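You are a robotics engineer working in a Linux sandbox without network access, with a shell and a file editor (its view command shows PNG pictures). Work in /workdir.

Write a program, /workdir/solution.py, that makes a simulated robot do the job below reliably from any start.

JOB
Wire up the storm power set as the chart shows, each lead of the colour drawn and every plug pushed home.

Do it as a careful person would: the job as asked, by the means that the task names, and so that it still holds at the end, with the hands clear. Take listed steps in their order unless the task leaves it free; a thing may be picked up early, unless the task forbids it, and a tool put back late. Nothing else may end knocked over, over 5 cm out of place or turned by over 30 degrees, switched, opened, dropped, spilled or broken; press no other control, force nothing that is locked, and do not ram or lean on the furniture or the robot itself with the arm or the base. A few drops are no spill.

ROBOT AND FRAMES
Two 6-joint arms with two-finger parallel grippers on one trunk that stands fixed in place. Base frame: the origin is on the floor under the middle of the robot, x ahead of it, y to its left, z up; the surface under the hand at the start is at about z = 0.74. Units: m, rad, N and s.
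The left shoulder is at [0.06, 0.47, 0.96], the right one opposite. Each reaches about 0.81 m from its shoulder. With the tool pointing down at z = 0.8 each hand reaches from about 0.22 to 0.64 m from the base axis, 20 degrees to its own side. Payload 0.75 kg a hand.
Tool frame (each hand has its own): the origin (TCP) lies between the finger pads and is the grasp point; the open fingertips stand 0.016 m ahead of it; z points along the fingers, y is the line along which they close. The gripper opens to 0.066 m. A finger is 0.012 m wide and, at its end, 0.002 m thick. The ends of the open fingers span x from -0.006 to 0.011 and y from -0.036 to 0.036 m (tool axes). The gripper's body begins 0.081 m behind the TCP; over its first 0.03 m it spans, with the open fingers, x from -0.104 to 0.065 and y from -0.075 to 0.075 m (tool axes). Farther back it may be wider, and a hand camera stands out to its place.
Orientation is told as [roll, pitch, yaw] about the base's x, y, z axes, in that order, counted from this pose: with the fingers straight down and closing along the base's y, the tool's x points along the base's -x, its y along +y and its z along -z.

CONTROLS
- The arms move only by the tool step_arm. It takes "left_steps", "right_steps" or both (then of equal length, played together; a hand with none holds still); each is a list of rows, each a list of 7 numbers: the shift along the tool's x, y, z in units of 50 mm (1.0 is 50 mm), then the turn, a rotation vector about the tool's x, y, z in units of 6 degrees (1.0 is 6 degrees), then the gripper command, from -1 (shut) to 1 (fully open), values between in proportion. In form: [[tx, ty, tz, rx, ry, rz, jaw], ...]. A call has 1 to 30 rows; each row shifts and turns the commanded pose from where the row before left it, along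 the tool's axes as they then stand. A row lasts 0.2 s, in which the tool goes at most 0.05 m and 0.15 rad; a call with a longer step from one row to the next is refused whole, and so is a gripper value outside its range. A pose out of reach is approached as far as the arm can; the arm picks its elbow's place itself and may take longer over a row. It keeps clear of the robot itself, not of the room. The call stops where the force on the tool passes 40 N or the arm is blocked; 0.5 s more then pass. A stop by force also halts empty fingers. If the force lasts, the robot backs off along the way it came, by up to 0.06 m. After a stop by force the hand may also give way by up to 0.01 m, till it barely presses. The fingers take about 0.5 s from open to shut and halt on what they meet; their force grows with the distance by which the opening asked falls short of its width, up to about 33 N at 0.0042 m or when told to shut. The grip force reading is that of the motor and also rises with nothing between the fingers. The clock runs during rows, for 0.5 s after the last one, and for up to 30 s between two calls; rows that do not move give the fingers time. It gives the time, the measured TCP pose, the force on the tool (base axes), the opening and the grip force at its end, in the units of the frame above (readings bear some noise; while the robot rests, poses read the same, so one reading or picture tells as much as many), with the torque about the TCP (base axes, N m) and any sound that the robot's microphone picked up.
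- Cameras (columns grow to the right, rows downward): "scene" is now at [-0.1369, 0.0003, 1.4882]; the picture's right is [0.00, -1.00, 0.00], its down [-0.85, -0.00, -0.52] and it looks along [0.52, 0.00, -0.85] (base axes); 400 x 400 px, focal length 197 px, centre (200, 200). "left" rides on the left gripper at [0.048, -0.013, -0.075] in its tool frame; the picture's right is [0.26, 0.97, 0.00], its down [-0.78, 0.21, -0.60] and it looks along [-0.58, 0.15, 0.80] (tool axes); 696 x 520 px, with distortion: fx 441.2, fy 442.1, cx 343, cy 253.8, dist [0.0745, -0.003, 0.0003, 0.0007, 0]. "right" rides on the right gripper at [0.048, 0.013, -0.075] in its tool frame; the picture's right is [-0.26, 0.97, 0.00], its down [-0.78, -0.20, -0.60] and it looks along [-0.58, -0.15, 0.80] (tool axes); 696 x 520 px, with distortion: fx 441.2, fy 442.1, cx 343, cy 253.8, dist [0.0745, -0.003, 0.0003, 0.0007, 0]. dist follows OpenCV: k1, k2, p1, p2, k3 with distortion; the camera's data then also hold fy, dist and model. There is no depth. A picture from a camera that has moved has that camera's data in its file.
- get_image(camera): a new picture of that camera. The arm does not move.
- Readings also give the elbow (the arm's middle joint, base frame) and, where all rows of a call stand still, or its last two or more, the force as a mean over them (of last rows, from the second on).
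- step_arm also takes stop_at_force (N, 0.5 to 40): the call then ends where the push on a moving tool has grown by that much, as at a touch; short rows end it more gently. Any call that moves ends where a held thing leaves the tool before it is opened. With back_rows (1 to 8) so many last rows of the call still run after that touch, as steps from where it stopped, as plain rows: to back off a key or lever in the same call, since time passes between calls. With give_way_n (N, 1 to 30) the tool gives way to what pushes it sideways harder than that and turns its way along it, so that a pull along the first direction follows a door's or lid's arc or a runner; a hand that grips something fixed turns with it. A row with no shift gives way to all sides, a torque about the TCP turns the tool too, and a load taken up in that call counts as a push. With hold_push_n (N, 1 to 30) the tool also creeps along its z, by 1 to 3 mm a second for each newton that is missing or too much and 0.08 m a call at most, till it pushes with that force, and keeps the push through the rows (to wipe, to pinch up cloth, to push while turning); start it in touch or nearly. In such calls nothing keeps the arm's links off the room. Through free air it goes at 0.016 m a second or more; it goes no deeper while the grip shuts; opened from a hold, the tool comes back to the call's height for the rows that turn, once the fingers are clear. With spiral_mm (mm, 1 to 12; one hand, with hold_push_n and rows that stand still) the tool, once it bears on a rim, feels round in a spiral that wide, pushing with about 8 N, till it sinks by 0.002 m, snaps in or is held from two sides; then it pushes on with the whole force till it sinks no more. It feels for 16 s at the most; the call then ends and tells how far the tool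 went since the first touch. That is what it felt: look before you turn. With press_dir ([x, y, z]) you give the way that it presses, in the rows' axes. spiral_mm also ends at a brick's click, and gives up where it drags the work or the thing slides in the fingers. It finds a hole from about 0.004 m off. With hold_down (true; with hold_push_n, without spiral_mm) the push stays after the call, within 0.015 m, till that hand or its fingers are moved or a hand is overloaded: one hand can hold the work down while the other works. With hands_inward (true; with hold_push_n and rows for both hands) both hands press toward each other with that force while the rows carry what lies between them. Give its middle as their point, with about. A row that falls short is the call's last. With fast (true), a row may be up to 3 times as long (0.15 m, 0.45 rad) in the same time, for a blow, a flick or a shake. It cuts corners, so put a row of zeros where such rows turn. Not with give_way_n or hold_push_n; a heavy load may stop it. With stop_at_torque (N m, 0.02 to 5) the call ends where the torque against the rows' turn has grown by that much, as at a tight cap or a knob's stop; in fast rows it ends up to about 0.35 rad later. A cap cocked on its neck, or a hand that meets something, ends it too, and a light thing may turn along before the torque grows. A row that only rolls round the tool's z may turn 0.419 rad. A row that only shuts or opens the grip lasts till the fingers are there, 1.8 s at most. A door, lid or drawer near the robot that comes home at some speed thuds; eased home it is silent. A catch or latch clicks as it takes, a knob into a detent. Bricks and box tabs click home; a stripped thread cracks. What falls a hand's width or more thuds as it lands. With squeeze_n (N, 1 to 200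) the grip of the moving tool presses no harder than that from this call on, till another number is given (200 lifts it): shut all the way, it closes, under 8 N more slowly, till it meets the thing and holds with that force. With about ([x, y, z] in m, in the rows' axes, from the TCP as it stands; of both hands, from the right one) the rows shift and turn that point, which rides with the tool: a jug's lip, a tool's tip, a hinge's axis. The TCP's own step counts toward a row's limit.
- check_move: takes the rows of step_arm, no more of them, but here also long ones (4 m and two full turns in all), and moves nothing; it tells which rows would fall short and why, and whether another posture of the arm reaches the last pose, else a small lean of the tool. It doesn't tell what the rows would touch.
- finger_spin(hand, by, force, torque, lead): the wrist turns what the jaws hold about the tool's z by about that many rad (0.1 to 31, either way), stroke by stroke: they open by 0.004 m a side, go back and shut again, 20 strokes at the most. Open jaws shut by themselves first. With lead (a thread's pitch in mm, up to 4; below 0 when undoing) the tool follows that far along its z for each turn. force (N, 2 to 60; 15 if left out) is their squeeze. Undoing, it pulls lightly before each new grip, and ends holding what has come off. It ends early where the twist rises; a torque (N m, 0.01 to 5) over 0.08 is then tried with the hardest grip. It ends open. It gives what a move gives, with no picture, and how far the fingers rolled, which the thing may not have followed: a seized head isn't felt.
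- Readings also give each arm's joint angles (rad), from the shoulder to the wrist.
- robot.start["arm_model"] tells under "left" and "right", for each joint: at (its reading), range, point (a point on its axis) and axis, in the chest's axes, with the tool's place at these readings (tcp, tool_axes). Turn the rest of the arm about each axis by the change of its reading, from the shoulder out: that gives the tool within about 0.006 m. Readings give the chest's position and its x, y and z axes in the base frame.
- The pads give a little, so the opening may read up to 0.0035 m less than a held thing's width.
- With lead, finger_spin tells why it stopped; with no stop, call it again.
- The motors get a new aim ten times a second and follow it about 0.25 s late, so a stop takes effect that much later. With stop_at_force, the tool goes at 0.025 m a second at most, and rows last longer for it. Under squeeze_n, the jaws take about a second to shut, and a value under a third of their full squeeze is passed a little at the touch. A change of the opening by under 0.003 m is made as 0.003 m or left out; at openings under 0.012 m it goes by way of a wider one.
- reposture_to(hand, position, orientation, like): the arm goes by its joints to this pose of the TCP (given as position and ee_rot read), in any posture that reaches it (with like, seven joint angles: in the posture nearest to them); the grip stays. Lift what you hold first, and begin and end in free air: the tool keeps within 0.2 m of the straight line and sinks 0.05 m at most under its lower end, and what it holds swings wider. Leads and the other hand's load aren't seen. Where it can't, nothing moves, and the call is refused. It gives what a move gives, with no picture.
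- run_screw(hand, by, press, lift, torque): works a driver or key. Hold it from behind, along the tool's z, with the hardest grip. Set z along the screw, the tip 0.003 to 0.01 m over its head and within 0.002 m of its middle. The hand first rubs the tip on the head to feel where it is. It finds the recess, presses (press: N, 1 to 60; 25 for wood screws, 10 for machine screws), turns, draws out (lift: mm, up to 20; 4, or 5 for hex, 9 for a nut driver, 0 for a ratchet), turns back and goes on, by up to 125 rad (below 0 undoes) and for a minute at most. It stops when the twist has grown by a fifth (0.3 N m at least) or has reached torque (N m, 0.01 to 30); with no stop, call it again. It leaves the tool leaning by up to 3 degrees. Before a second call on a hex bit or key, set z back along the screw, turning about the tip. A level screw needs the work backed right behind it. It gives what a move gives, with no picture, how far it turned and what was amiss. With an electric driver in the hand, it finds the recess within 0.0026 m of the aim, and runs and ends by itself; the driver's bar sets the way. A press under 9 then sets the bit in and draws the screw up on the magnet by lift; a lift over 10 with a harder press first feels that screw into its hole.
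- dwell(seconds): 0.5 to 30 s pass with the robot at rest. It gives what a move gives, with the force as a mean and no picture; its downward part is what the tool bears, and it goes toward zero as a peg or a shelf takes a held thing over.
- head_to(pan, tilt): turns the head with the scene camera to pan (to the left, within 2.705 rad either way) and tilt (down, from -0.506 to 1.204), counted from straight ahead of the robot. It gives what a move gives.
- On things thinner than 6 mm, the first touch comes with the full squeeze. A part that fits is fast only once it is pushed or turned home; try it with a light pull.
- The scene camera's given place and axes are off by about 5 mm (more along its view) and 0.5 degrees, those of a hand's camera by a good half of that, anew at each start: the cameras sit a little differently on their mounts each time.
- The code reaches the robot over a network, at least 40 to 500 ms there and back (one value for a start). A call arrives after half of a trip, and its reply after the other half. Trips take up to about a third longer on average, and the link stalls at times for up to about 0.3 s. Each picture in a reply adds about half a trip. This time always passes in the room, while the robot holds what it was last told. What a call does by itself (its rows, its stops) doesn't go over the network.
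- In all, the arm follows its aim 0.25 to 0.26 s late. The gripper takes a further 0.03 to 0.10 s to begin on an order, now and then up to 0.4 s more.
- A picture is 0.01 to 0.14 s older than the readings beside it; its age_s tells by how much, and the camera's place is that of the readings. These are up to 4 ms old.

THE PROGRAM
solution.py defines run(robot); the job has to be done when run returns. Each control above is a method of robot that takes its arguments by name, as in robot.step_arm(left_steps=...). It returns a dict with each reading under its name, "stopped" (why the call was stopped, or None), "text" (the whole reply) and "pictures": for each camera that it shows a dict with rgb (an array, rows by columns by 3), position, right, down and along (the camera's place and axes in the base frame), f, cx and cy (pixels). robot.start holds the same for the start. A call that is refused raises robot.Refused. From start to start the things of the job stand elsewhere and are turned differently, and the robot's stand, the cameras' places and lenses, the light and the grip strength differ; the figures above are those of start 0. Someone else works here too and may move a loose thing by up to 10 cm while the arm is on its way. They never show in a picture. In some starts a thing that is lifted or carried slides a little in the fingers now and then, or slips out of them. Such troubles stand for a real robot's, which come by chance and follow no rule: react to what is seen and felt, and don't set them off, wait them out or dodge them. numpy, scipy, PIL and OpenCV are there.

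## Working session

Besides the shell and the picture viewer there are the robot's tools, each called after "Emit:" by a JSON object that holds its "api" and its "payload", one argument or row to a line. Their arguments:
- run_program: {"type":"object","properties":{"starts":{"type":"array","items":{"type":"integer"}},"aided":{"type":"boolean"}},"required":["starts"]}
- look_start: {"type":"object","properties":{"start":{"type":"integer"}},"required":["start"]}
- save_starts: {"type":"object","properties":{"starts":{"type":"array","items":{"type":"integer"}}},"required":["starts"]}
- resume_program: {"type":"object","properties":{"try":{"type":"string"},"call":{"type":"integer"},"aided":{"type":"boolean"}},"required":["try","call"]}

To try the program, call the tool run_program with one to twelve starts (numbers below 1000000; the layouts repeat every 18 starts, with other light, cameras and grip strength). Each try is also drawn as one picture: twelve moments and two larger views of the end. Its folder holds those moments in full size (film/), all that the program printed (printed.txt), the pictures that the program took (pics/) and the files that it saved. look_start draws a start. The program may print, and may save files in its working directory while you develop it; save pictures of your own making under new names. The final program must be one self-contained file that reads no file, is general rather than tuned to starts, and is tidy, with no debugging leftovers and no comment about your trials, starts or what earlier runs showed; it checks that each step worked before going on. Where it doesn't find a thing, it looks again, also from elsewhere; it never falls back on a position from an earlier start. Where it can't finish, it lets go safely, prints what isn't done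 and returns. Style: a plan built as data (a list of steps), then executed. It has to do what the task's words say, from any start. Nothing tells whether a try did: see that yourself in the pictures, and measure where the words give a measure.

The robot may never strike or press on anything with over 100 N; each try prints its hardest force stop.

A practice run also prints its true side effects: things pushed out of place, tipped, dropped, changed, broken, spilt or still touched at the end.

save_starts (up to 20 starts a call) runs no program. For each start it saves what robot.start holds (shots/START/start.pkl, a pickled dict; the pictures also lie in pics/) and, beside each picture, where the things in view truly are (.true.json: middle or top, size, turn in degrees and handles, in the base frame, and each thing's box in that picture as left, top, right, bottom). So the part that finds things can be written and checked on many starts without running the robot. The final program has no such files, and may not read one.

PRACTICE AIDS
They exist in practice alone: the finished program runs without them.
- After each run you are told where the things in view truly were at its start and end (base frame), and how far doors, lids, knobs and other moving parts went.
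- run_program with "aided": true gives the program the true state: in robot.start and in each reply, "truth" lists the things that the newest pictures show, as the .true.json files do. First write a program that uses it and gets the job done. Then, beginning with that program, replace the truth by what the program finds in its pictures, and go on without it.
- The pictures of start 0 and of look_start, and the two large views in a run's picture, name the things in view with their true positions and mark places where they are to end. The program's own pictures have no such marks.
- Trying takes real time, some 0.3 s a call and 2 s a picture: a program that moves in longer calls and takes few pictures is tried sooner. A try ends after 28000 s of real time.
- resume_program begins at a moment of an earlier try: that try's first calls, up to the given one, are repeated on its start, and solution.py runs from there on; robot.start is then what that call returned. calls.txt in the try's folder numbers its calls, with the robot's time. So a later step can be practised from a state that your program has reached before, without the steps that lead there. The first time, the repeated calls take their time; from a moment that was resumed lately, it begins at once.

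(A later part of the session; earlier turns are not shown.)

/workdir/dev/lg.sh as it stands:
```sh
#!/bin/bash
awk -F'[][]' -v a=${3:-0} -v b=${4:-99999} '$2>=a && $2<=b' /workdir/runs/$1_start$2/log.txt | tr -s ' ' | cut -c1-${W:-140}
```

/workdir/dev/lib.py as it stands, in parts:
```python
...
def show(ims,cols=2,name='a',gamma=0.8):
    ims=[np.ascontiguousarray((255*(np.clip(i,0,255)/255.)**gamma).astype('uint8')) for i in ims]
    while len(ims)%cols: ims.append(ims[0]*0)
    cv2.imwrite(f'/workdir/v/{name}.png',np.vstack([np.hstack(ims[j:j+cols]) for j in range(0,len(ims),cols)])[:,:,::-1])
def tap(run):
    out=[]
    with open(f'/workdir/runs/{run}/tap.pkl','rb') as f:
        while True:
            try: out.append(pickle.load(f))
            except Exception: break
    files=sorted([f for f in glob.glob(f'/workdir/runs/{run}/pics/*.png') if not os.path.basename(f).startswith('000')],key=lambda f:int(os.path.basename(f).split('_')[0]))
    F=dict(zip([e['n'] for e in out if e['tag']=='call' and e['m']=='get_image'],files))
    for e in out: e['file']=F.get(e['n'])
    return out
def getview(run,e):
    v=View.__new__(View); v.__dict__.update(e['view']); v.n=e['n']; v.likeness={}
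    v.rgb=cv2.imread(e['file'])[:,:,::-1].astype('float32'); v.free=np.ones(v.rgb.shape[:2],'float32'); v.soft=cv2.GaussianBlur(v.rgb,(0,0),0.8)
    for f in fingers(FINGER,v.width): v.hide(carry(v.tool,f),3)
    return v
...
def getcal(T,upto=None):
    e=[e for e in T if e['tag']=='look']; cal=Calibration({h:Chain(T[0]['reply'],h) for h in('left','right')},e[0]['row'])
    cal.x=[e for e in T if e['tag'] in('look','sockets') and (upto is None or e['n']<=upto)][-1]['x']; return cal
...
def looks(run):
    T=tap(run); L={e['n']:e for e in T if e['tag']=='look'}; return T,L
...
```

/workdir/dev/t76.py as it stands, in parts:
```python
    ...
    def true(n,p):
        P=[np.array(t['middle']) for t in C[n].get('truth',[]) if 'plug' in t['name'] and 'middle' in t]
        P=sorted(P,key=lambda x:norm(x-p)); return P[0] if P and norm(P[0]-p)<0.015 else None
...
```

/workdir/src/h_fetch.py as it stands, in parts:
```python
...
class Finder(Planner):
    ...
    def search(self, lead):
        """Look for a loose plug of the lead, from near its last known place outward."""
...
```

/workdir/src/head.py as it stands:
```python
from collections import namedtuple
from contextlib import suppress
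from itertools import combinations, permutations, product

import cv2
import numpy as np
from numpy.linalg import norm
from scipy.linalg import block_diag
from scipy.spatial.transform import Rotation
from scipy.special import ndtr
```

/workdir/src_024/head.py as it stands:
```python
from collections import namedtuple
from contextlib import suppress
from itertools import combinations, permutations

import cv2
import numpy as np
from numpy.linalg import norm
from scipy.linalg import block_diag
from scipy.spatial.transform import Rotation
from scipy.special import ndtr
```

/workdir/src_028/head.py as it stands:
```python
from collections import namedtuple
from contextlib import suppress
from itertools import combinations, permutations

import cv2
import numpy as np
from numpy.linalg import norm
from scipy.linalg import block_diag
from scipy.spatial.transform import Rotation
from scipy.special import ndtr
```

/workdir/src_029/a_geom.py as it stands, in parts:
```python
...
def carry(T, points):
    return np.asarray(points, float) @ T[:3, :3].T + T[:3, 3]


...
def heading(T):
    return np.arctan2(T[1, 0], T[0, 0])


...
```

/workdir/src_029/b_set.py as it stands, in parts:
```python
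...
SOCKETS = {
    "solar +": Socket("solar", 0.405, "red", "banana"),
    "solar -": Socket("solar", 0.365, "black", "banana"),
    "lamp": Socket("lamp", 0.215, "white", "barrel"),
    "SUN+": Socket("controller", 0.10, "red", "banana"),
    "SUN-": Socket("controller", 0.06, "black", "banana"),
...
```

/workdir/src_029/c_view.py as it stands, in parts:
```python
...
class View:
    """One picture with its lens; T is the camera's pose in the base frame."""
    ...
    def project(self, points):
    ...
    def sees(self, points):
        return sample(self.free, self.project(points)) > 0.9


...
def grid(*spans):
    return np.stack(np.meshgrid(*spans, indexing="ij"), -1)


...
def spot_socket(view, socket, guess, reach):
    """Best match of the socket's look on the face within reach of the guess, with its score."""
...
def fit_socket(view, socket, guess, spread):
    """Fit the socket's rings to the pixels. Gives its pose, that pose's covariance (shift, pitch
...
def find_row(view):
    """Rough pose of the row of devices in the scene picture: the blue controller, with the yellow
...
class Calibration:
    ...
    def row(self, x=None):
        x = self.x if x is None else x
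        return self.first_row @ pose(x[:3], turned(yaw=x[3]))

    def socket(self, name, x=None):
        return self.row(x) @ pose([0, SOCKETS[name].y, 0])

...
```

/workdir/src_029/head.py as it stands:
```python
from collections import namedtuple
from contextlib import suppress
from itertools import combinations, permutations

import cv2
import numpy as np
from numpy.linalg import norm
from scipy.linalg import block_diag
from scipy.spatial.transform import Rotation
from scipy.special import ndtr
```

```bash
cd /workdir; dev/lg.sh 030 124 0 30; head -30 runs/030_start124/calls.txt | cut -c1-220; ls runs/030_start124/pics | head -20; cd dev; rm -f ../v/a.png; python3 - <<'E'
from lib import *
T,L=looks('030_start124')
ims=[]
for e in T:
    if e['tag']=='call' and e['m']=='get_image' and e['n']<=22:
        im=cv2.imread(e['file'])[:,:,::-1]
        print(e['n'],e['k'],e['file'])
        if e['k']['camera']!='scene': im=im[::-1,::-1]
        im=cv2.resize(im,(464,346)); im=im.copy(); cv2.putText(im,str(e['n']),(2,14),0,.5,(255,255,0)); ims.append(im)
show(ims,3)
for e in T:
    if e['tag']=='look' and e['n']<30: print(e['n'],e['row'][:3,3],e['x'][:4])
print([ (k) for k in T[0]['reply'].keys()])
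tr=T[0]['reply']['truth']
for t in tr: print(t)
E
```

```text
[0] ##### find_devices () 0.0
[4] ##### calibrate ('left',) 4.2
[12] FAILED the left camera doesn't find the sockets
[12] ##### find_devices () 19.4
[17] ##### calibrate ('left',) 26.3
[27] ##### survey ('left',) 46.0
1 2.2 s reposture_to
2 4.2 s reposture_to
3 5.7 s head_to
4 5.9 s get_image
5 11.1 s step_arm
6 11.3 s get_image
7 13.7 s step_arm
8 13.9 s get_image
9 16.2 s step_arm
10 16.5 s get_image
11 19.4 s step_arm
12 19.6 s get_image
13 21.7 s reposture_to
14 25.4 s step_arm
15 26.3 s reposture_to
16 27.6 s head_to
17 27.8 s get_image
18 33.3 s step_arm
19 33.5 s get_image
20 36.5 s step_arm
21 36.8 s get_image
22 39.2 s step_arm
23 39.4 s get_image
24 42.7 s step_arm
25 43.0 s get_image
26 46.0 s step_arm
27 46.3 s get_image
28 49.3 s step_arm
29 49.5 s get_image
30 60.4 s step_arm
000_left.json
000_left.png
000_right.json
000_right.png
000_scene.json
000_scene.png
005_scene.json
005_scene.png
008_left.json
008_left.png
010_left.json
010_left.png
013_left.json
013_left.png
015_left.json
015_left.png
022_scene.json
022_scene.png
025_left.json
025_left.png
4 {'camera': 'scene'} /workdir/runs/030_start124/pics/005_scene.png
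6 {'camera': 'left'} /workdir/runs/030_start124/pics/008_left.png
8 {'camera': 'left'} /workdir/runs/030_start124/pics/010_left.png
10 {'camera': 'left'} /workdir/runs/030_start124/pics/013_left.png
12 {'camera': 'left'} /workdir/runs/030_start124/pics/015_left.png
17 {'camera': 'scene'} /workdir/runs/030_start124/pics/022_scene.png
19 {'camera': 'left'} /workdir/runs/030_start124/pics/025_left.png
21 {'camera': 'left'} /workdir/runs/030_start124/pics/027_left.png
6 [ 0.58 -0.1   0.78] [0. 0. 0. 0.]
8 [ 0.58 -0.1   0.78] [0. 0. 0. 0.]
10 [ 0.58 -0.1   0.78] [0. 0. 0. 0.]
12 [ 0.58 -0.1   0.78] [0. 0. 0. 0.]
19 [ 0.58 -0.1   0.78] [0. 0. 0. 0.]
21 [ 0.58 -0.1   0.78] [-0.02  0.    0.   -0.05]
23 [ 0.58 -0.1   0.78] [-0.02  0.02  0.    0.05]
25 [ 0.58 -0.1   0.78] [-0.02  0.01  0.    0.03]
27 [ 0.58 -0.1   0.78] [-0.02  0.01  0.    0.03]
29 [ 0.58 -0.1   0.78] [-0.02  0.01  0.    0.03]
['stopped', 'text', 'clock', 'left_position', 'left_ee_rot', 'left_contact_force', 'left_wrist_torque', 'left_grip_width', 'left_finger_force', 'left_joint angles', 'left_elbow', 'right_position', 'right_ee_rot', 'right_contact_force', 'right_wrist_torque', 'right_grip_width', 'right_finger_force', 'right_joint angles', 'right_elbow', 'chest position', 'chest axes', 'head pan, tilt', 'truth', 'arm_model']
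{'name': 'red lead', 'centre': [0.267, 0.188, 0.74], 'corners': [[0.339, 0.098, 0.746], [0.243, 0.28, 0.739], [0.213, 0.268, 0.732], [0.296, 0.076, 0.747]], 'top_z': 0.747}
{'name': 'green lead', 'centre': [0.344, -0.21, 0.742], 'corners': [[0.355, -0.289, 0.742], [0.368, -0.117, 0.746], [0.32, -0.116, 0.746], [0.327, -0.287, 0.742]], 'top_z': 0.746}
{'name': 'green plug', 'centre': [0.369, -0.095, 0.746], 'size': [0.013, 0.013, 0.048], 'yaw': 0.0, 'tilt': 90, 'foot_top_z': [0.74, 0.753]}
{'name': 'black lead', 'centre': [0.497, 0.237, 0.742], 'corners': [[0.519, 0.119, 0.746], [0.51, 0.336, 0.742], [0.479, 0.332, 0.742], [0.472, 0.131, 0.746]], 'top_z': 0.746}
{'name': 'black plug', 'centre': [0.512, 0.095, 0.746], 'size': [0.013, 0.013, 0.054], 'yaw': 165.0, 'tilt': 90, 'foot_top_z': [0.74, 0.753]}
{'name': 'black plug', 'centre': [0.466, 0.107, 0.746], 'size': [0.013, 0.013, 0.054], 'yaw': 165.0, 'tilt': 90, 'foot_top_z': [0.74, 0.753]}
{'name': 'red lead', 'centre': [0.519, -0.378, 0.742], 'corners': [[0.536, -0.471, 0.742], [0.533, -0.258, 0.746], [0.489, -0.275, 0.746], [0.502, -0.473, 0.742]], 'top_z': 0.746}
{'name': 'red plug', 'centre': [0.479, -0.252, 0.746], 'size': [0.013, 0.013, 0.054], 'yaw': 22.0, 'tilt': 90, 'foot_top_z': [0.74, 0.753]}
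{'name': 'red plug', 'centre': [0.524, -0.234, 0.746], 'size': [0.013, 0.013, 0.054], 'yaw': 22.0, 'tilt': 90, 'foot_top_z': [0.74, 0.753]}
{'name': 'white lead', 'centre': [0.482, 0.001, 0.742], 'corners': [[0.517, 0.073, 0.742], [0.489, 0.081, 0.742], [0.437, -0.084, 0.746], [0.484, -0.095, 0.746]], 'top_z': 0.746}
{'name': 'white plug', 'centre': [0.479, -0.116, 0.746], 'size': [0.013, 0.013, 0.048], 'yaw': 166.0, 'tilt': 90, 'foot_top_z': [0.74, 0.753]}
{'name': 'white plug', 'centre': [0.432, -0.105, 0.746], 'size': [0.016, 0.013, 0.047], 'yaw': 166.0, 'tilt': 90, 'foot_top_z': [0.74, 0.753]}
{'name': 'black lead', 'centre': [0.317, -0.458, 0.742], 'corners': [[0.358, -0.35, 0.746], [0.31, -0.343, 0.746], [0.285, -0.55, 0.742], [0.316, -0.557, 0.742]], 'top_z': 0.746}
{'name': 'black plug', 'centre': [0.314, -0.318, 0.746], 'size': [0.013, 0.013, 0.054], 'yaw': -9.0, 'tilt': 90, 'foot_top_z': [0.74, 0.753]}
{'name': 'black plug', 'centre': [0.362, -0.325, 0.746], 'size': [0.013, 0.013, 0.054], 'yaw': -9.0, 'tilt': 90, 'foot_top_z': [0.74, 0.753]}
```

View /workdir/v/a.png

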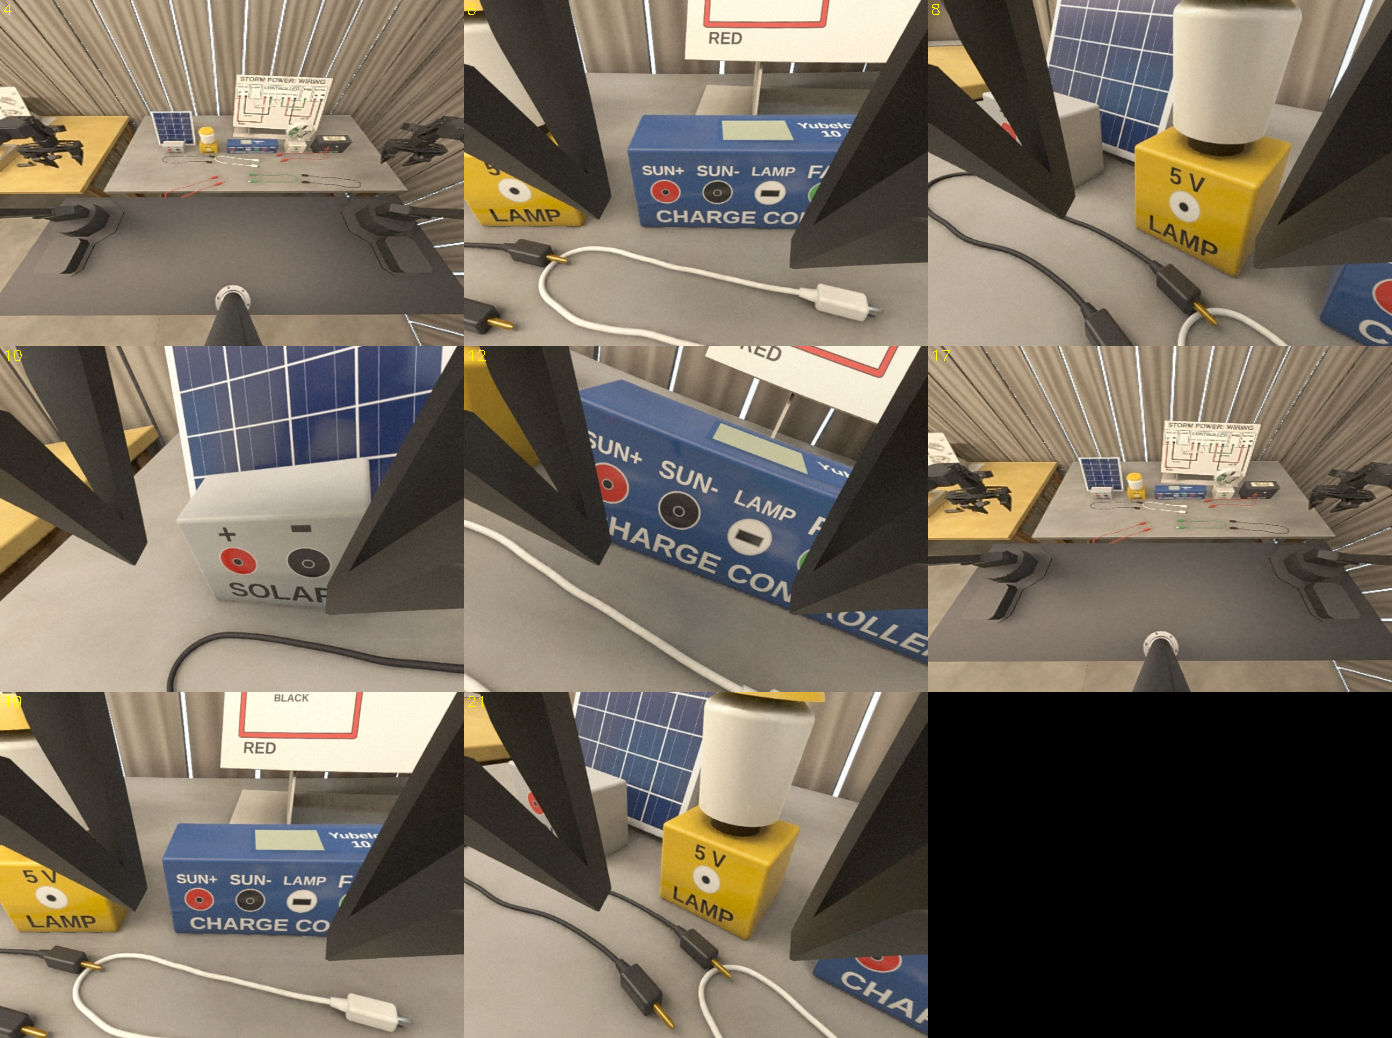

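```bash
cd /workdir/dev; python3 - <<'E'
from lib import *
T,L=looks('030_start124')
cal=getcal(T,6)
print(cal.first_row[:3,3], getcal(T).row()[:3,3])
for n in (6,8,10,12,19):
    v=getview('030_start124',L[n])
    for name in ["lamp", "LAMP", "FAN", "fan",'SUN+','SUN-']:
        guess=cal.socket(name)
        d=norm(guess[:3,3]-v.T[:3,3]); s=v.sees(guess[:3,3])
        if d>0.36: continue
        g,score=spot_socket(v,SOCKETS[name],guess,0.06)
        al=v.sees(carry(g, grid([0], [-0.01, 0.01], [-0.01, 0.01]))).all()
        fit=fit_socket(v,SOCKETS[name],g,[0.02]*3+[0.1]*2)
        print(n,name,'d %.2f'%d,s,'spot %.2f'%score,(g[:3,3]-guess[:3,3])*1e3,al,None if fit is None else round(fit[2],3))
for e in T:
    if e['tag']=='call' and e['n'] in (11,13,14,15): print(e['n'],e['m'],e['reply']['stopped'],e['reply']['left_position'],e['reply']['left_contact_force'])
E
```

```text
[ 0.58 -0.1   0.78] [ 0.54 -0.09  0.78]
6 lamp d 0.29 False spot 0.80 [  0.   -4.9 -38.5] True 0.923
6 LAMP d 0.26 True spot 0.53 [  0.  -39.2 -35. ] True 0.937
6 FAN d 0.27 True spot 0.35 [  0.   -1.4 -35.7] True 0.728
6 SUN+ d 0.26 True spot 0.54 [  0.  -19.6 -33.6] True 0.962
6 SUN- d 0.26 True spot 0.42 [  0.   20.3 -33.6] True 0.962
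8 lamp d 0.22 True spot 0.55 [  0.    3.5 -45.5] True 0.944
8 LAMP d 0.25 False spot 0.19 [  0.   56.7 -59.5] False -0.0
8 FAN d 0.27 False spot 0.00 [  0.  -59.5 -59.5] False None
8 SUN+ d 0.22 False spot 0.22 [  0.   11.2 -56.7] False 0.644
8 SUN- d 0.23 False spot 0.21 [  0.   -4.2 -59.5] False 0.063
10 lamp d 0.22 False spot 0.06 [  0.   59.5 -59.5] False None
10 SUN+ d 0.31 False spot 0.00 [  0.  -59.5 -59.5] False None
10 SUN- d 0.34 False spot 0.00 [  0.  -59.5 -59.5] False None
12 lamp d 0.25 False spot 0.20 [  0.  -38.5 -31.5] False None
12 LAMP d 0.19 True spot 0.57 [  0.  -18.2 -14. ] True 0.933
12 FAN d 0.20 True spot 0.37 [  0.   19.6 -14.7] True 0.658
12 fan d 0.33 False spot 0.30 [  0.   37.1 -46.9] False None
12 SUN+ d 0.19 True spot 0.46 [  0.   -4.2 -16.8] False 0.961
12 SUN- d 0.19 True spot 0.43 [  0.  -50.4  59.5] True 0.32
19 lamp d 0.30 True spot 0.85 [  0.   -7.  -37.8] True 0.933
19 LAMP d 0.26 True spot 0.53 [  0.  -39.9 -37.1] True 0.932
19 FAN d 0.27 True spot 0.35 [  0.   -2.1 -37.8] True 0.753
19 SUN+ d 0.26 True spot 0.55 [  0.  -21.  -34.3] True 0.96
19 SUN- d 0.26 True spot 0.42 [  0.   18.9 -35. ] True 0.96
11 step_arm None [0.483, -0.0576, 0.8167] [-5.8, 9.6, 0.7]
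13 reposture_to stopped (left hand): the force on the tool passed its limit at 40 N (the readings are from after the stop); the commanded pose is now the measured one [0.5311, 0.178, 0.8753] [-7.2, 3.0, -0.8]
14 step_arm None [0.272, 0.5275, 0.987] [5.2, 0.6, 0.1]
15 reposture_to None [0.2711, 0.5273, 0.9867] [4.9, 1.8, 0.5]
```

```bash
cd /workdir/dev; cat > t77.py <<'E'
from lib import *
import re
for d in sorted(glob.glob('/workdir/runs/02[4-9]_start*')+glob.glob('/workdir/runs/03*_start*')):
    run=os.path.basename(d)
    try: T,L=looks(run)
    except Exception as e: continue
    if not L: continue
    e=[e for e in T if e['tag']=='call' and e['m']=='get_image' and e['k']['camera']=='scene']
    if not e: continue
    e=e[0]
    pic=json.load(open(e['file'][:-3]+'json')); pic['rgb']=cv2.imread(e['file'])[:,:,::-1]
    try: v=View(pic)
    except Exception as x: print(pic.keys()); raise
    row=find_row(v); true=getcal(T).row()
    pickle.dump((pic,true),open(f'/workdir/v/scene_{run}.pkl','wb'))
    print(run,(row[:3,3]-true[:3,3])*1e3,np.degrees(heading(true)).round(1),true[:3,3])
E
python3 t77.py
```

```text
024_start0 [ 9.8   4.16 -2.35] 0.6 [0.54 0.01 0.78]
024_start10 [12.57  1.43 -2.64] 0.3 [ 0.49 -0.1   0.78]
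024_start12 [-5.09 -1.74 -2.46] 0.6 [ 0.55 -0.09  0.78]
024_start16 [-7.37  0.56 -1.09] 0.9 [ 0.54 -0.09  0.78]
024_start3 [13.39 -2.15 -1.26] 0.2 [ 0.49 -0.05  0.78]
024_start8 [ 4.83  6.44 -1.8 ] -0.3 [ 0.5  -0.05  0.78]
027_start2 [ 4.42 -7.78 -1.85] 0.2 [0.55 0.05 0.78]
028_start0 [ 5.41  4.68 -2.76] 0.5 [0.54 0.01 0.78]
028_start1 [15.55  7.2  -1.23] -0.6 [ 0.49 -0.01  0.78]
028_start10 [ 7.34  2.24 -2.34] 0.3 [ 0.49 -0.1   0.78]
028_start12 [-5.17 -1.48 -2.46] 0.5 [ 0.55 -0.09  0.78]
028_start3 [13.61 -1.97 -1.18] 0.2 [ 0.49 -0.05  0.78]
028_start6 [-0.54  3.94 -3.07] 0.1 [ 0.5  -0.15  0.78]
029_start108 [ 9.44  8.1  -1.98] 0.6 [0.54 0.01 0.78]
029_start109 [14.74  8.42 -1.93] -0.7 [ 0.5  -0.01  0.78]
029_start110 [ 0.26 -3.26 -1.47] 0.2 [0.54 0.05 0.78]
029_start111 [13.58 -2.2  -1.83] 0.3 [ 0.49 -0.05  0.78]
029_start112 [ 9.71 -9.9  -1.6 ] 0.5 [ 0.54 -0.05  0.78]
029_start113 [19.74  6.75 -0.31] -0.2 [ 0.49 -0.05  0.78]
029_start114 [ 5.19 -6.   -3.24] 0.1 [ 0.5  -0.15  0.78]
029_start115 [-0.47 -3.48 -2.18] 0.5 [0.55 0.   0.78]
029_start116 [-0.65 12.27 -1.21] -0.4 [ 0.5  -0.05  0.78]
029_start117 [  7.53 -10.5    0.27] -0.3 [0.55 0.   0.78]
029_start118 [ 6.74 -7.52 -2.03] 0.3 [ 0.49 -0.1   0.78]
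029_start119 [-0.07 -5.74 -2.67] -0.0 [0.55 0.   0.78]
030_start120 [ 6.57 -6.8  -2.64] 0.6 [ 0.55 -0.09  0.78]
030_start121 [ 8.03  9.47 -1.2 ] -0.6 [ 0.49 -0.1   0.78]
030_start122 [-3.22  6.85 -2.73] -0.2 [ 0.54 -0.1   0.78]
030_start123 [-5.47 -0.16 -3.49] 0.5 [ 0.55 -0.09  0.78]
030_start124 [31.47 -7.89 -2.35] 0.7 [ 0.54 -0.09  0.78]
030_start125 [ 8.59  2.54 -2.08] -0.3 [0.55 0.05 0.78]
030_start126 [15.31  7.7  -2.27] 0.7 [0.54 0.01 0.78]
030_start127 [ 0.35 12.37 -1.48] -0.6 [ 0.49 -0.01  0.78]
030_start130 [20.06  5.89 -2.56] 0.4 [ 0.54 -0.05  0.78]
030_start134 [10.62 12.64 -0.46] -0.5 [ 0.49 -0.05  0.78]
030_start135 [12.42 -0.73 -1.5 ] -0.3 [0.55 0.   0.78]
030_start137 [-0.72 -1.61 -2.18] 0.1 [0.55 0.   0.78]
```

```bash
cd /workdir/dev; rm -f ../v/a.png; python3 - <<'E'
from lib import *
ims=[]
for run in ('030_start124','030_start130','029_start113','030_start123'):
    pic,true=pickle.load(open(f'/workdir/v/scene_{run}.pkl','rb')); v=View(pic); row=find_row(v)
    k=7; c=v.project(true[:3,3]); o=c-np.array([50,25])
    im=cv2.warpAffine(v.rgb,np.array([[k,0,(.5-o[0])*k-.5],[0,k,(.5-o[1])*k-.5]]),(700,350),flags=cv2.INTER_CUBIC)
    for T,col in ((true,(0,255,0)),(row,(255,0,0))):
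        P=carry(T,np.array([[0,-.124,-.04],[0,.124,-.04],[0,.124,.039],[0.06,.124,.039],[0.06,-.124,.039],[0,-.124,.039]]))
        cv2.polylines(im,[((v.project(P)-o+.5)*k-.5).round().astype('int32')],True,col)
    ims.append(im)
show(ims,2)
E
```

```text
(no output)
```

View /workdir/v/a.png

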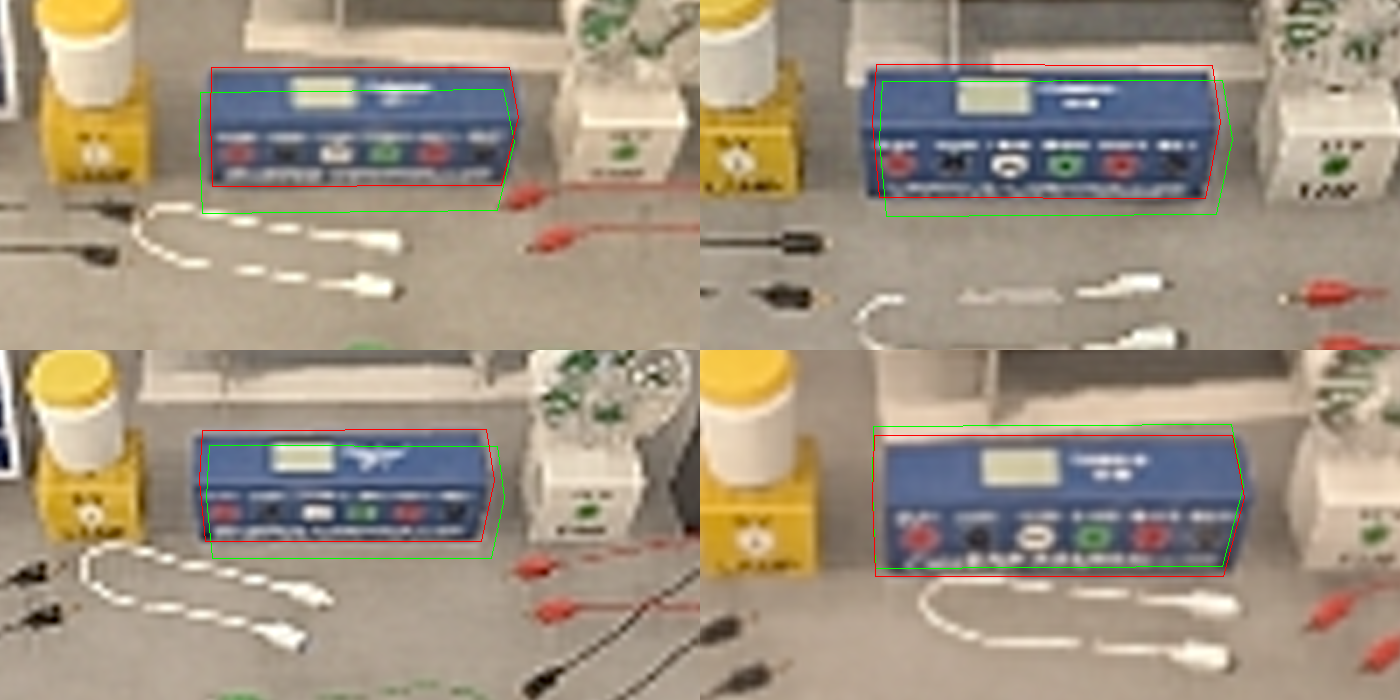

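```bash
cd /workdir; dev/lg.sh 030 122 462 512; echo; dev/lg.sh 030 135 478 522; cd dev; rm -f ../v/a.png; python3 - <<'E'
from lib import *
ims=[]
for run,lo,hi,pick in (('030_start122',462,540,(3,4)),('030_start135',478,560,(2,))):
    T,L=looks(run)
    ns=[e['n'] for e in T if e['tag']=='inspect']
    print(ns)
    for k in pick:
      for n in (ns[k],ns[k+6]):
        v=getview(run,L[n]); im=v.rgb[::-1,::-1].copy(); cv2.putText(im,'%s %d'%(run,n),(2,14),0,.5,(255,255,0)); ims.append(im)
show(ims,2)
E
```

```text
[463] examine battery + 0.71 x -0.8 yaw 0
[463] examine battery - 0.62 x -0.1 yaw -2
[465] examine fan 0.72 x 1.1 yaw 1
[467] examine BAT+ 0.73 x -1.6 yaw 1
[467] examine FAN 0.63 x -0.7 yaw 2
[467] examine BAT- 0.65 x -0.3 yaw 1
[470] examine SUN- 0.53 x 0.5 yaw -2
[470] examine SUN+ 0.73 x -1.6 yaw -0
[470] examine LAMP 0.82 x -3.6 yaw -10
[472] examine lamp 0.75 x 0.2 yaw -0
[474] examine solar - 0.68 x -0.1 yaw -0
[474] examine solar + 0.71 x -0.2 yaw 0
[475] ===== again LAMP 0.002602173821054322 True
[480] lower [-1.42 -1.45 0.18] [-5. -5.9 1.7]
[482] width 14.9
[483] push 10 [ 7.21 -0.67 -0.2 ] [ 0.23 -0.09 0.02] [-14.42 -4.32 1.67] False
[484] push 15 [ 8.74 -0.79 -0.1 ] [ 0.08 0.14 -0.15] [-18.92 -3.58 1.02] False
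[485] push 19 [ 8.94 -0.75 -0.21] [ 0.18 0.14 -0.12] [-20.98 -1.64 4.51] False
[486] push 23 [ 9.14 -0.75 -0.21] [ 0.19 0.14 -0.11] [-30.46 -7.62 3.52] False
[487] push 26 [ 9.37 -1.01 0.09] [ 0.08 0.36 -0.38] [-35.01 -8.98 3.5 ] False
[488] push 29 [ 9.68 -0.98 0.4 ] [-0.03 0.37 -0.31] [-36.11 -8.61 3.27] False
[489] push 26 [ 9.77 -0.8 1.8 ] [-0.02 0.37 -0.3 ] [-32.64 -5.47 6.56] False
[490] push 26 [ 9.9 -0.83 -1.18] [-0.03 0.32 -0.19] [-32.37 -5.05 6.51] False
[491] push 26 [ 9.85 -2.9 0.37] [-0.02 0.43 -0.3 ] [-36.9 -10.37 4.43] False
[492] push 26 [10.39 1.2 -0.79] [ 0.19 0.31 -0.23] [-25.6 0.64 8.2 ] False
[493] push 32 [10.99 -1.03 -0.08] [ 0.08 0.32 -0.27] [-36.74 -8.04 1.63] False
[495] HEARD pop
[497] held 0.77 [ 1.78 0.55 -2.15] [-1.67 -4.23 -0.17] w 14.9
[497] socket 0.98 [-3.36 0.86 1.62] [0.56 0.11 0.29]
[497] at -29.0 [-23.85 -0.58 -3.43] [-5.3 -5.7 1.6]
[499] held 0.80 [ 0.06 -0.27 -0.16] [-2.21 0.34 -0.47] w 14.9
[499] socket 0.98 [ 1.16 -0.37 -0.15] [0.48 0.1 0.32]
[499] at -17.0 [-19.03 -2.08 0.66] [-5.6 -7.1 0.6]
[500] at -10.0 [-10.43 -1.53 -0.58] [-7.2 -6.3 0.8]
[501] at -4.0 [-3.32 1.28 0.29] [-2.6 -1.9 0.8]
[501] enter [-3.32 1.28 -0.21] [0. 0.]
[502] push 2 [ 2.95 -2.44 1.6 ] [-0.22 -0.24 -0.14] [-6.85 -6.97 0.71] False
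[503] push 2 [ 3.09 -0.6 -0.45] [-0.21 0.28 -0.08] [-11.05 -7.72 1.8 ] False
[504] push 5 [ 5.62 -0.79 -1.53] [-0.21 0.46 -0.08] [-14.3 -7.72 1.28] False
[505] push 10 [ 6.61 -0.39 -0.33] [-0.21 0.39 0.03] [-11.44 -2.35 0.77] False
[506] push 15 [ 7.66 -0.62 -0.67] [-0.26 0.27 -0.22] [-20.47 -6.49 1.16] False
[507] push 19 [ 8.12 -0.63 -0.71] [-0.33 0.18 0.11] [-23.78 -5.3 1.15] False
[508] push 23 [ 8.52 -0.77 -0.52] [-0.16 0.18 -0.07] [-22.64 -0.87 1.09] False
[509] push 26 [12.34 -0.97 -0.68] [ 0.18 -0.35 -0.04] [-19.42 2.6 -2.26] True
[512] in LAMP
[512] ##### connect (Lead(colour='black', ends=('SUN-', 'solar -'), side=1),) 816.0
[512] ##### connect (Lead(colour='red', ends=('SUN+', 'solar +'), side=1),) 816.0
[512] ##### connect (Lead(colour='white', ends=('LAMP', 'lamp'), side=0),) 816.0
[512] ##### connect (Lead(colour='red', ends=('BAT+', 'battery +'), side=-1),) 816.0
[512] ##### connect (Lead(colour='green', ends=('FAN', 'fan'), side=0),) 816.0
[512] ##### connect (Lead(colour='black', ends=('BAT-', 'battery -'), side=-1),) 816.0
[512] ##### review () 816.0

[478] examine battery + 0.73 x -1.3 yaw 0
[478] examine battery - 0.64 x 0.2 yaw -1
[480] examine fan 0.75 x 0.3 yaw -1
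[482] examine BAT+ 0.75 x -3.1 yaw 1
[482] examine BAT- 0.65 x -0.9 yaw 1
[482] examine FAN 0.79 x -1.0 yaw 0
[485] examine SUN- 0.64 x -0.7 yaw -0
[485] examine SUN+ 0.73 x -1.9 yaw -0
[485] examine LAMP 0.69 x -1.0 yaw 0
[487] examine lamp 0.75 x 0.0 yaw -0
[489] examine solar - 0.66 x 0.1 yaw -0
[489] examine solar + 0.71 x -1.2 yaw 1
[490] ===== again BAT+ 0.0021145446614287975 True
[495] lower [-0.28 -0.3 -0.09] [-8.1 -6.9 1.8]
[497] width 12.2
[498] push 10 [15.3 -0.18 -0.1 ] [-0.01 0.09 -0.66] [-13.29 -3.98 5.03] False
[499] push 15 [15.35 -0.34 -0.25] [-0.1 0.18 -0.86] [-28.26 -12.02 2.65] False
[500] push 19 [15.64 -0.4 -0.2 ] [-0.02 0.09 -1.12] [-22.25 -3.56 5.59] False
[501] push 23 [15.68 -0.53 -0.28] [ 0.03 0.27 -1.38] [-29.75 -6.5 3.97] False
[502] push 26 [16.08 -0.51 -0.57] [ 0.14 0.2 -1.64] [-25.39 -0.02 7.15] False
[505] HEARD pop
[507] held 0.83 [-0.17 0.64 0.34] [-0.26 0.19 0.32] w 12.2
[507] socket 0.94 [-0.32 -1.06 -0.28] [0.17 0.01 0.12]
[507] at -29.0 [-28.26 1.12 -0.12] [-0.8 -1.9 -2.8]
[509] held 0.84 [ 0.44 -0.17 -0.27] [-0.26 -0.24 0.27] w 12.2
[509] socket 0.92 [-0.26 0.04 -0.03] [0.24 0.02 0.17]
[509] at -17.0 [-17.77 -2.85 -5.6 ] [-7.4 -7.1 0.9]
[510] at -10.0 [-10.92 -0.76 -2.1 ] [-8.1 -7.9 0.4]
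[511] at -4.0 [-4.74 0.14 -1.01] [-9.3 -7.4 0.7]
[511] enter [-4.74 -0.09 -1.52] [0. 0.]
[512] push 2 [ 1.99 -0.63 -0.18] [ 0.13 -0. 0.02] [-9.06 -6.8 0.92] False
[513] push 2 [ 4. -0.07 -0.1 ] [-0.05 0.01 -0.06] [-10.12 -7.51 0.33] False
[514] push 2 [ 6.13 0.23 -0.12] [-0.28 0.32 -0.24] [-14.83 -10.71 2.68] False
[515] push 2 [ 9.72 -0.2 -0.07] [-0.23 0.13 -0.2 ] [-12.39 -8.53 1.72] False
[516] push 10 [11.85 0.08 -0.07] [ 0.11 0.27 -0.17] [-14.9 -4.29 1.94] False
[517] push 15 [12.59 -0.03 -0.27] [ 0.02 0.27 -0.18] [-23.97 -8.31 1.68] False
[518] push 19 [15.15 -0.39 -0.11] [ 0.16 0.05 -0.36] [-21.08 -2.75 -0.83] True
[521] in BAT+
[521] ##### connect (Lead(colour='black', ends=('SUN-', 'solar -'), side=1),) 1029.1
[521] ##### connect (Lead(colour='red', ends=('SUN+', 'solar +'), side=1),) 1029.1
[521] ##### connect (Lead(colour='white', ends=('LAMP', 'lamp'), side=0),) 1029.1
[521] ##### connect (Lead(colour='red', ends=('BAT+', 'battery +'), side=-1),) 1029.1
[521] ##### connect (Lead(colour='black', ends=('BAT-', 'battery -'), side=-1),) 1029.1
[521] ##### connect (Lead(colour='green', ends=('FAN', 'fan'), side=0),) 1029.1
[521] ##### review () 1029.1
[463, 465, 467, 470, 472, 474, 514, 516, 518, 521, 523, 525]
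[478, 480, 482, 485, 487, 489, 523, 525, 527, 531, 533, 535]
```

View /workdir/v/a.png

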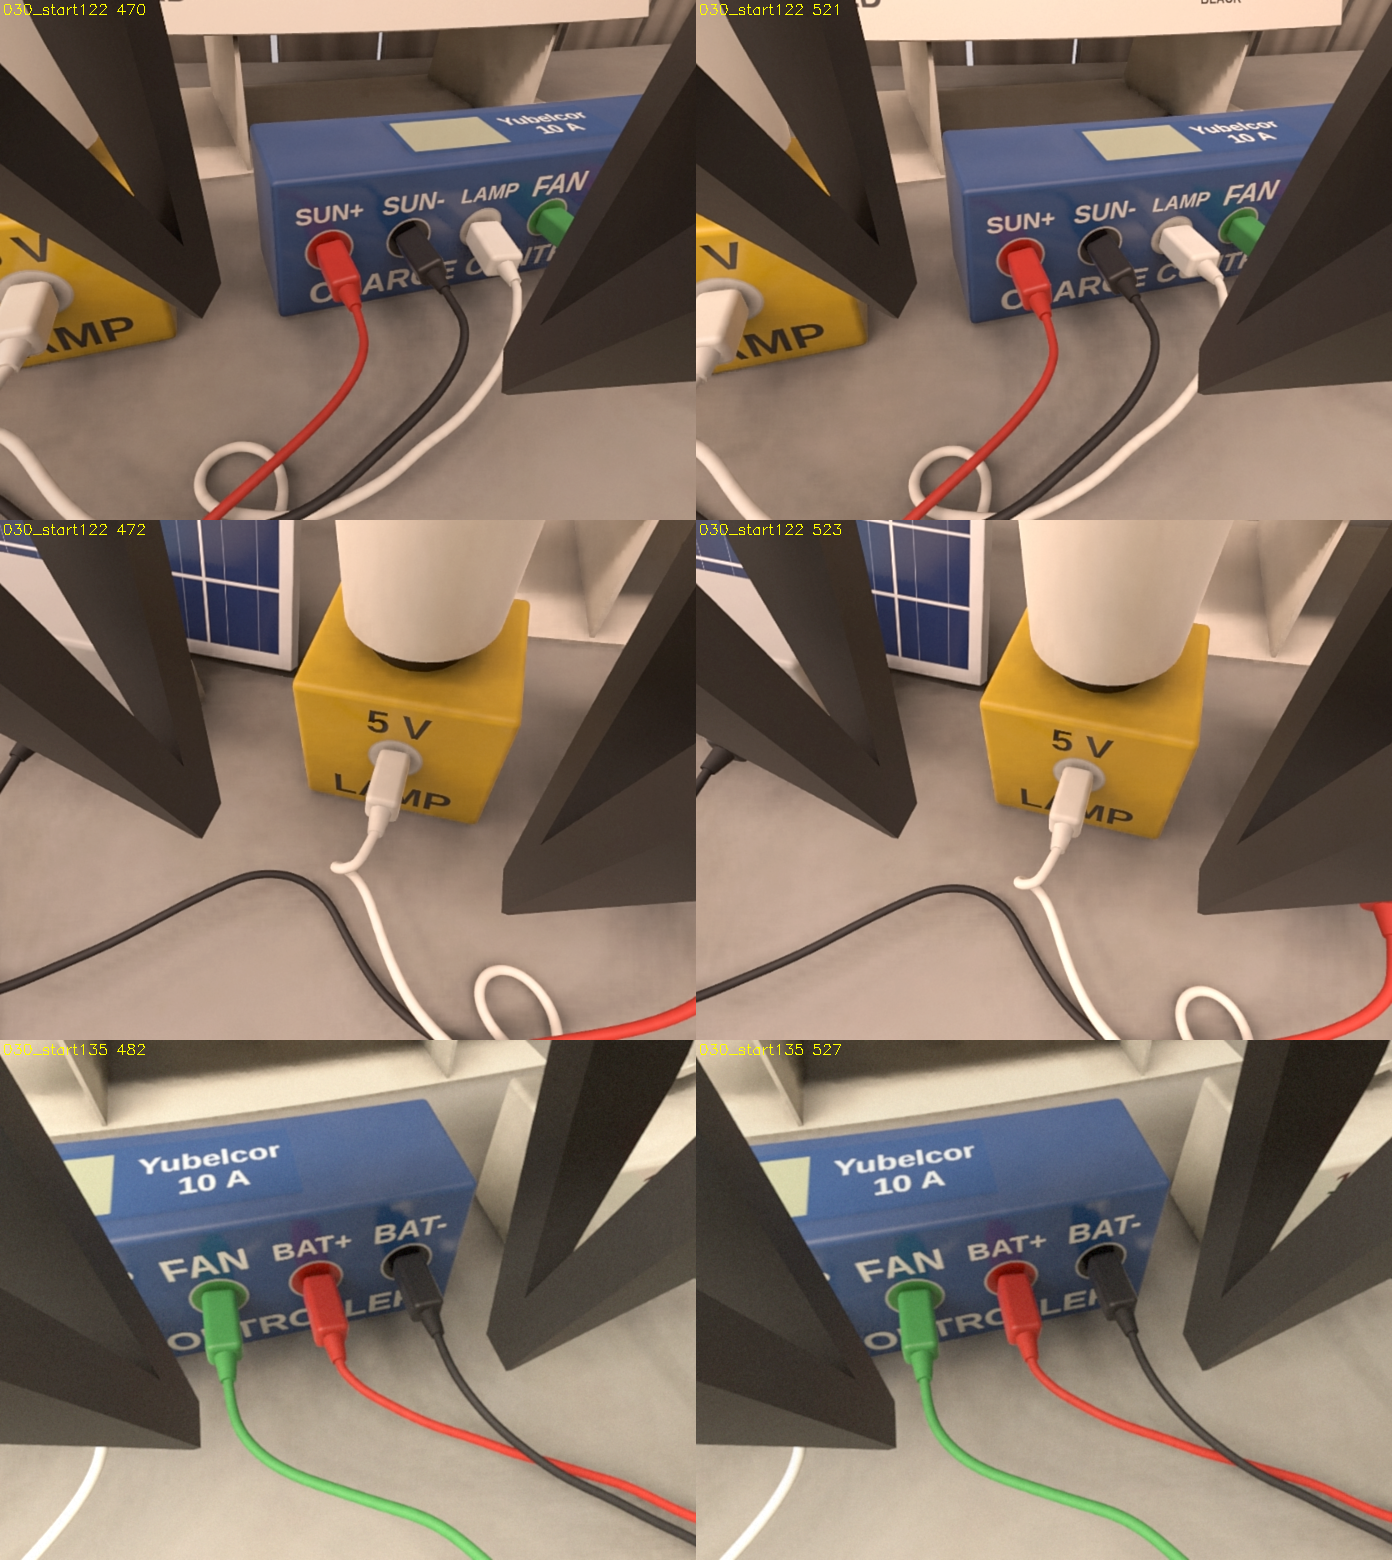

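```bash
cd /workdir; python3 - <<'E'
import glob,re,collections,numpy as np
D=collections.defaultdict(list)
for f in glob.glob('runs/029_*/log.txt')+glob.glob('runs/030_*/log.txt'):
    for l in open(f):
        m=re.search(r'examine (.*?) (\d\.\d\d) x (\S+) yaw (\S+)',l)
        if m: D[m[1]].append([float(m[2]),float(m[3]),float(m[4])])
for k,v in D.items():
    v=np.array(v); print('%-10s'%k,len(v),'score %.2f min %.2f'%(v[:,0].mean(),v[:,0].min()),'x med %.1f'%np.median(v[:,1]),np.sort(v[:,1])[:4],'yaw',np.sort(abs(v[:,2]))[-3:])
E
cd dev; python3 - <<'E'
from lib import *
for run in ('030_start122','030_start126'):
    T=tap(run); last=None
    for e in T:
        if e['tag']=='call' and e['reply'].get('truth'):
            for t in e['reply']['truth']:
                if t['name']=='white plug' and t['size'][0]>0.015 and t['centre'][2]>0.77:
                    s=(t['centre'],t['yaw'],t['tilt'])
                    if s!=last: print(run,e['n'],s)
                    last=s
E
```

```text
battery +  23 score 0.71 min 0.69 x med -1.0 [-2.1 -2.  -1.6 -1.6] yaw [1. 1. 1.]
battery -  24 score 0.63 min 0.59 x med -0.1 [-1.7 -1.2 -1.  -0.7] yaw [2. 3. 3.]
fan        24 score 0.73 min 0.62 x med 0.3 [-1.1 -1.  -0.7 -0.7] yaw [1. 2. 2.]
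BAT+       23 score 0.72 min 0.66 x med -1.3 [-3.1 -2.6 -2.1 -1.9] yaw [1. 1. 2.]
FAN        22 score 0.68 min 0.62 x med -0.8 [-1.4 -1.1 -1.1 -1. ] yaw [2. 3. 3.]
BAT-       23 score 0.64 min 0.60 x med -0.3 [-1.4 -1.  -0.9 -0.8] yaw [2. 2. 2.]
SUN-       23 score 0.62 min 0.53 x med -0.6 [-2.4 -1.9 -1.5 -1.2] yaw [1. 2. 4.]
SUN+       23 score 0.73 min 0.71 x med -1.3 [-2.  -1.9 -1.9 -1.8] yaw [1. 1. 2.]
LAMP       22 score 0.74 min 0.67 x med -0.5 [-3.6 -2.4 -2.  -1.5] yaw [ 3.  6. 10.]
lamp       23 score 0.76 min 0.73 x med -0.2 [-3.7 -1.3 -0.8 -0.7] yaw [1. 1. 1.]
solar -    23 score 0.67 min 0.65 x med -0.2 [-1.2 -1.  -0.7 -0.5] yaw [0. 1. 1.]
solar +    23 score 0.71 min 0.69 x med -0.3 [-2.2 -1.5 -1.4 -1.4] yaw [0. 0. 1.]
030_start122 179 ([0.432, -0.098, 0.825], -154.0, 90)
030_start122 181 ([0.467, -0.079, 0.821], -90.0, 89)
030_start122 182 ([0.479, -0.079, 0.781], -90.0, 89)
030_start122 183 ([0.492, -0.079, 0.782], -90.0, 89)
030_start122 185 ([0.502, -0.079, 0.781], -90.0, 89)
030_start122 187 ([0.509, -0.079, 0.782], -90.0, 88)
030_start122 188 ([0.515, -0.079, 0.781], -90.0, 88)
030_start122 189 ([0.521, -0.081, 0.783], -90.0, 88)
030_start122 190 ([0.522, -0.08, 0.782], -90.0, 86)
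030_start122 191 ([0.524, -0.08, 0.782], -90.0, 86)
030_start122 192 ([0.526, -0.08, 0.782], -90.0, 86)
030_start122 193 ([0.528, -0.08, 0.781], -90.0, 86)
030_start122 194 ([0.53, -0.08, 0.781], -90.0, 86)
030_start122 196 ([0.53, -0.08, 0.781], -90.0, 87)
030_start122 203 ([0.53, -0.08, 0.781], -90.0, 88)
030_start122 204 ([0.53, -0.08, 0.78], -91.0, 89)
030_start122 205 ([0.53, -0.08, 0.78], -92.0, 90)
030_start122 206 ([0.53, -0.079, 0.778], -93.0, 95)
030_start122 207 ([0.53, -0.08, 0.777], -92.0, 99)
030_start122 208 ([0.529, -0.077, 0.777], -98.0, 97)
030_start122 209 ([0.529, -0.078, 0.778], -97.0, 96)
030_start122 210 ([0.529, -0.078, 0.778], -97.0, 95)
030_start122 211 ([0.529, -0.078, 0.778], -97.0, 94)
030_start122 213 ([0.529, -0.078, 0.779], -97.0, 94)
030_start122 252 ([0.529, -0.078, 0.779], -97.0, 93)
030_start122 494 ([0.531, -0.08, 0.78], -90.0, 91)
030_start122 495 ([0.492, -0.081, 0.78], -90.0, 92)
030_start122 496 ([0.493, -0.08, 0.778], -90.0, 92)
030_start122 498 ([0.5, -0.081, 0.784], -90.0, 87)
030_start122 500 ([0.508, -0.081, 0.782], -90.0, 87)
030_start122 501 ([0.515, -0.078, 0.783], -90.0, 88)
030_start122 502 ([0.521, -0.082, 0.785], -90.0, 88)
030_start122 503 ([0.522, -0.08, 0.783], -90.0, 88)
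030_start122 504 ([0.524, -0.08, 0.782], -90.0, 85)
030_start122 505 ([0.525, -0.08, 0.782], -90.0, 85)
030_start122 506 ([0.526, -0.08, 0.782], -90.0, 85)
030_start122 508 ([0.527, -0.08, 0.782], -90.0, 85)
030_start122 509 ([0.53, -0.08, 0.781], -90.0, 86)
030_start122 510 ([0.53, -0.081, 0.781], -90.0, 86)
030_start122 511 ([0.53, -0.08, 0.781], -90.0, 86)
030_start126 185 ([0.405, -0.112, 0.832], -159.0, 90)
030_start126 187 ([0.389, -0.023, 0.824], -159.0, 90)
030_start126 188 ([0.393, -0.028, 0.783], -159.0, 90)
030_start126 189 ([0.395, -0.031, 0.777], -159.0, 90)
030_start126 204 ([0.381, -0.008, 0.819], -157.0, 90)
030_start126 206 ([0.466, 0.018, 0.817], -91.0, 91)
030_start126 207 ([0.477, 0.019, 0.779], -90.0, 91)
030_start126 208 ([0.491, 0.021, 0.779], -90.0, 91)
030_start126 210 ([0.501, 0.02, 0.78], -91.0, 90)
030_start126 212 ([0.509, 0.019, 0.781], -91.0, 90)
030_start126 213 ([0.516, 0.02, 0.782], -91.0, 90)
030_start126 214 ([0.521, 0.021, 0.783], -90.0, 90)
030_start126 215 ([0.523, 0.02, 0.781], -90.0, 88)
030_start126 216 ([0.523, 0.02, 0.781], -90.0, 87)
030_start126 217 ([0.525, 0.02, 0.781], -90.0, 88)
030_start126 218 ([0.529, 0.02, 0.781], -90.0, 88)
030_start126 219 ([0.531, 0.02, 0.781], -90.0, 88)
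030_start126 220 ([0.531, 0.02, 0.78], -90.0, 90)
030_start126 342 ([0.529, 0.024, 0.78], -102.0, 89)
030_start126 343 ([0.529, 0.023, 0.78], -99.0, 89)
030_start126 344 ([0.529, 0.022, 0.78], -98.0, 89)
030_start126 345 ([0.529, 0.022, 0.78], -97.0, 89)
030_start126 346 ([0.529, 0.022, 0.78], -96.0, 89)
030_start126 347 ([0.529, 0.022, 0.78], -95.0, 90)
030_start126 348 ([0.529, 0.021, 0.78], -95.0, 90)
030_start126 359 ([0.529, 0.021, 0.78], -94.0, 90)
030_start126 360 ([0.529, 0.021, 0.78], -93.0, 90)
030_start126 361 ([0.529, 0.02, 0.78], -92.0, 90)
030_start126 362 ([0.529, 0.022, 0.78], -97.0, 90)
030_start126 367 ([0.529, 0.022, 0.78], -96.0, 90)
030_start126 457 ([0.529, 0.022, 0.78], -96.0, 91)
```

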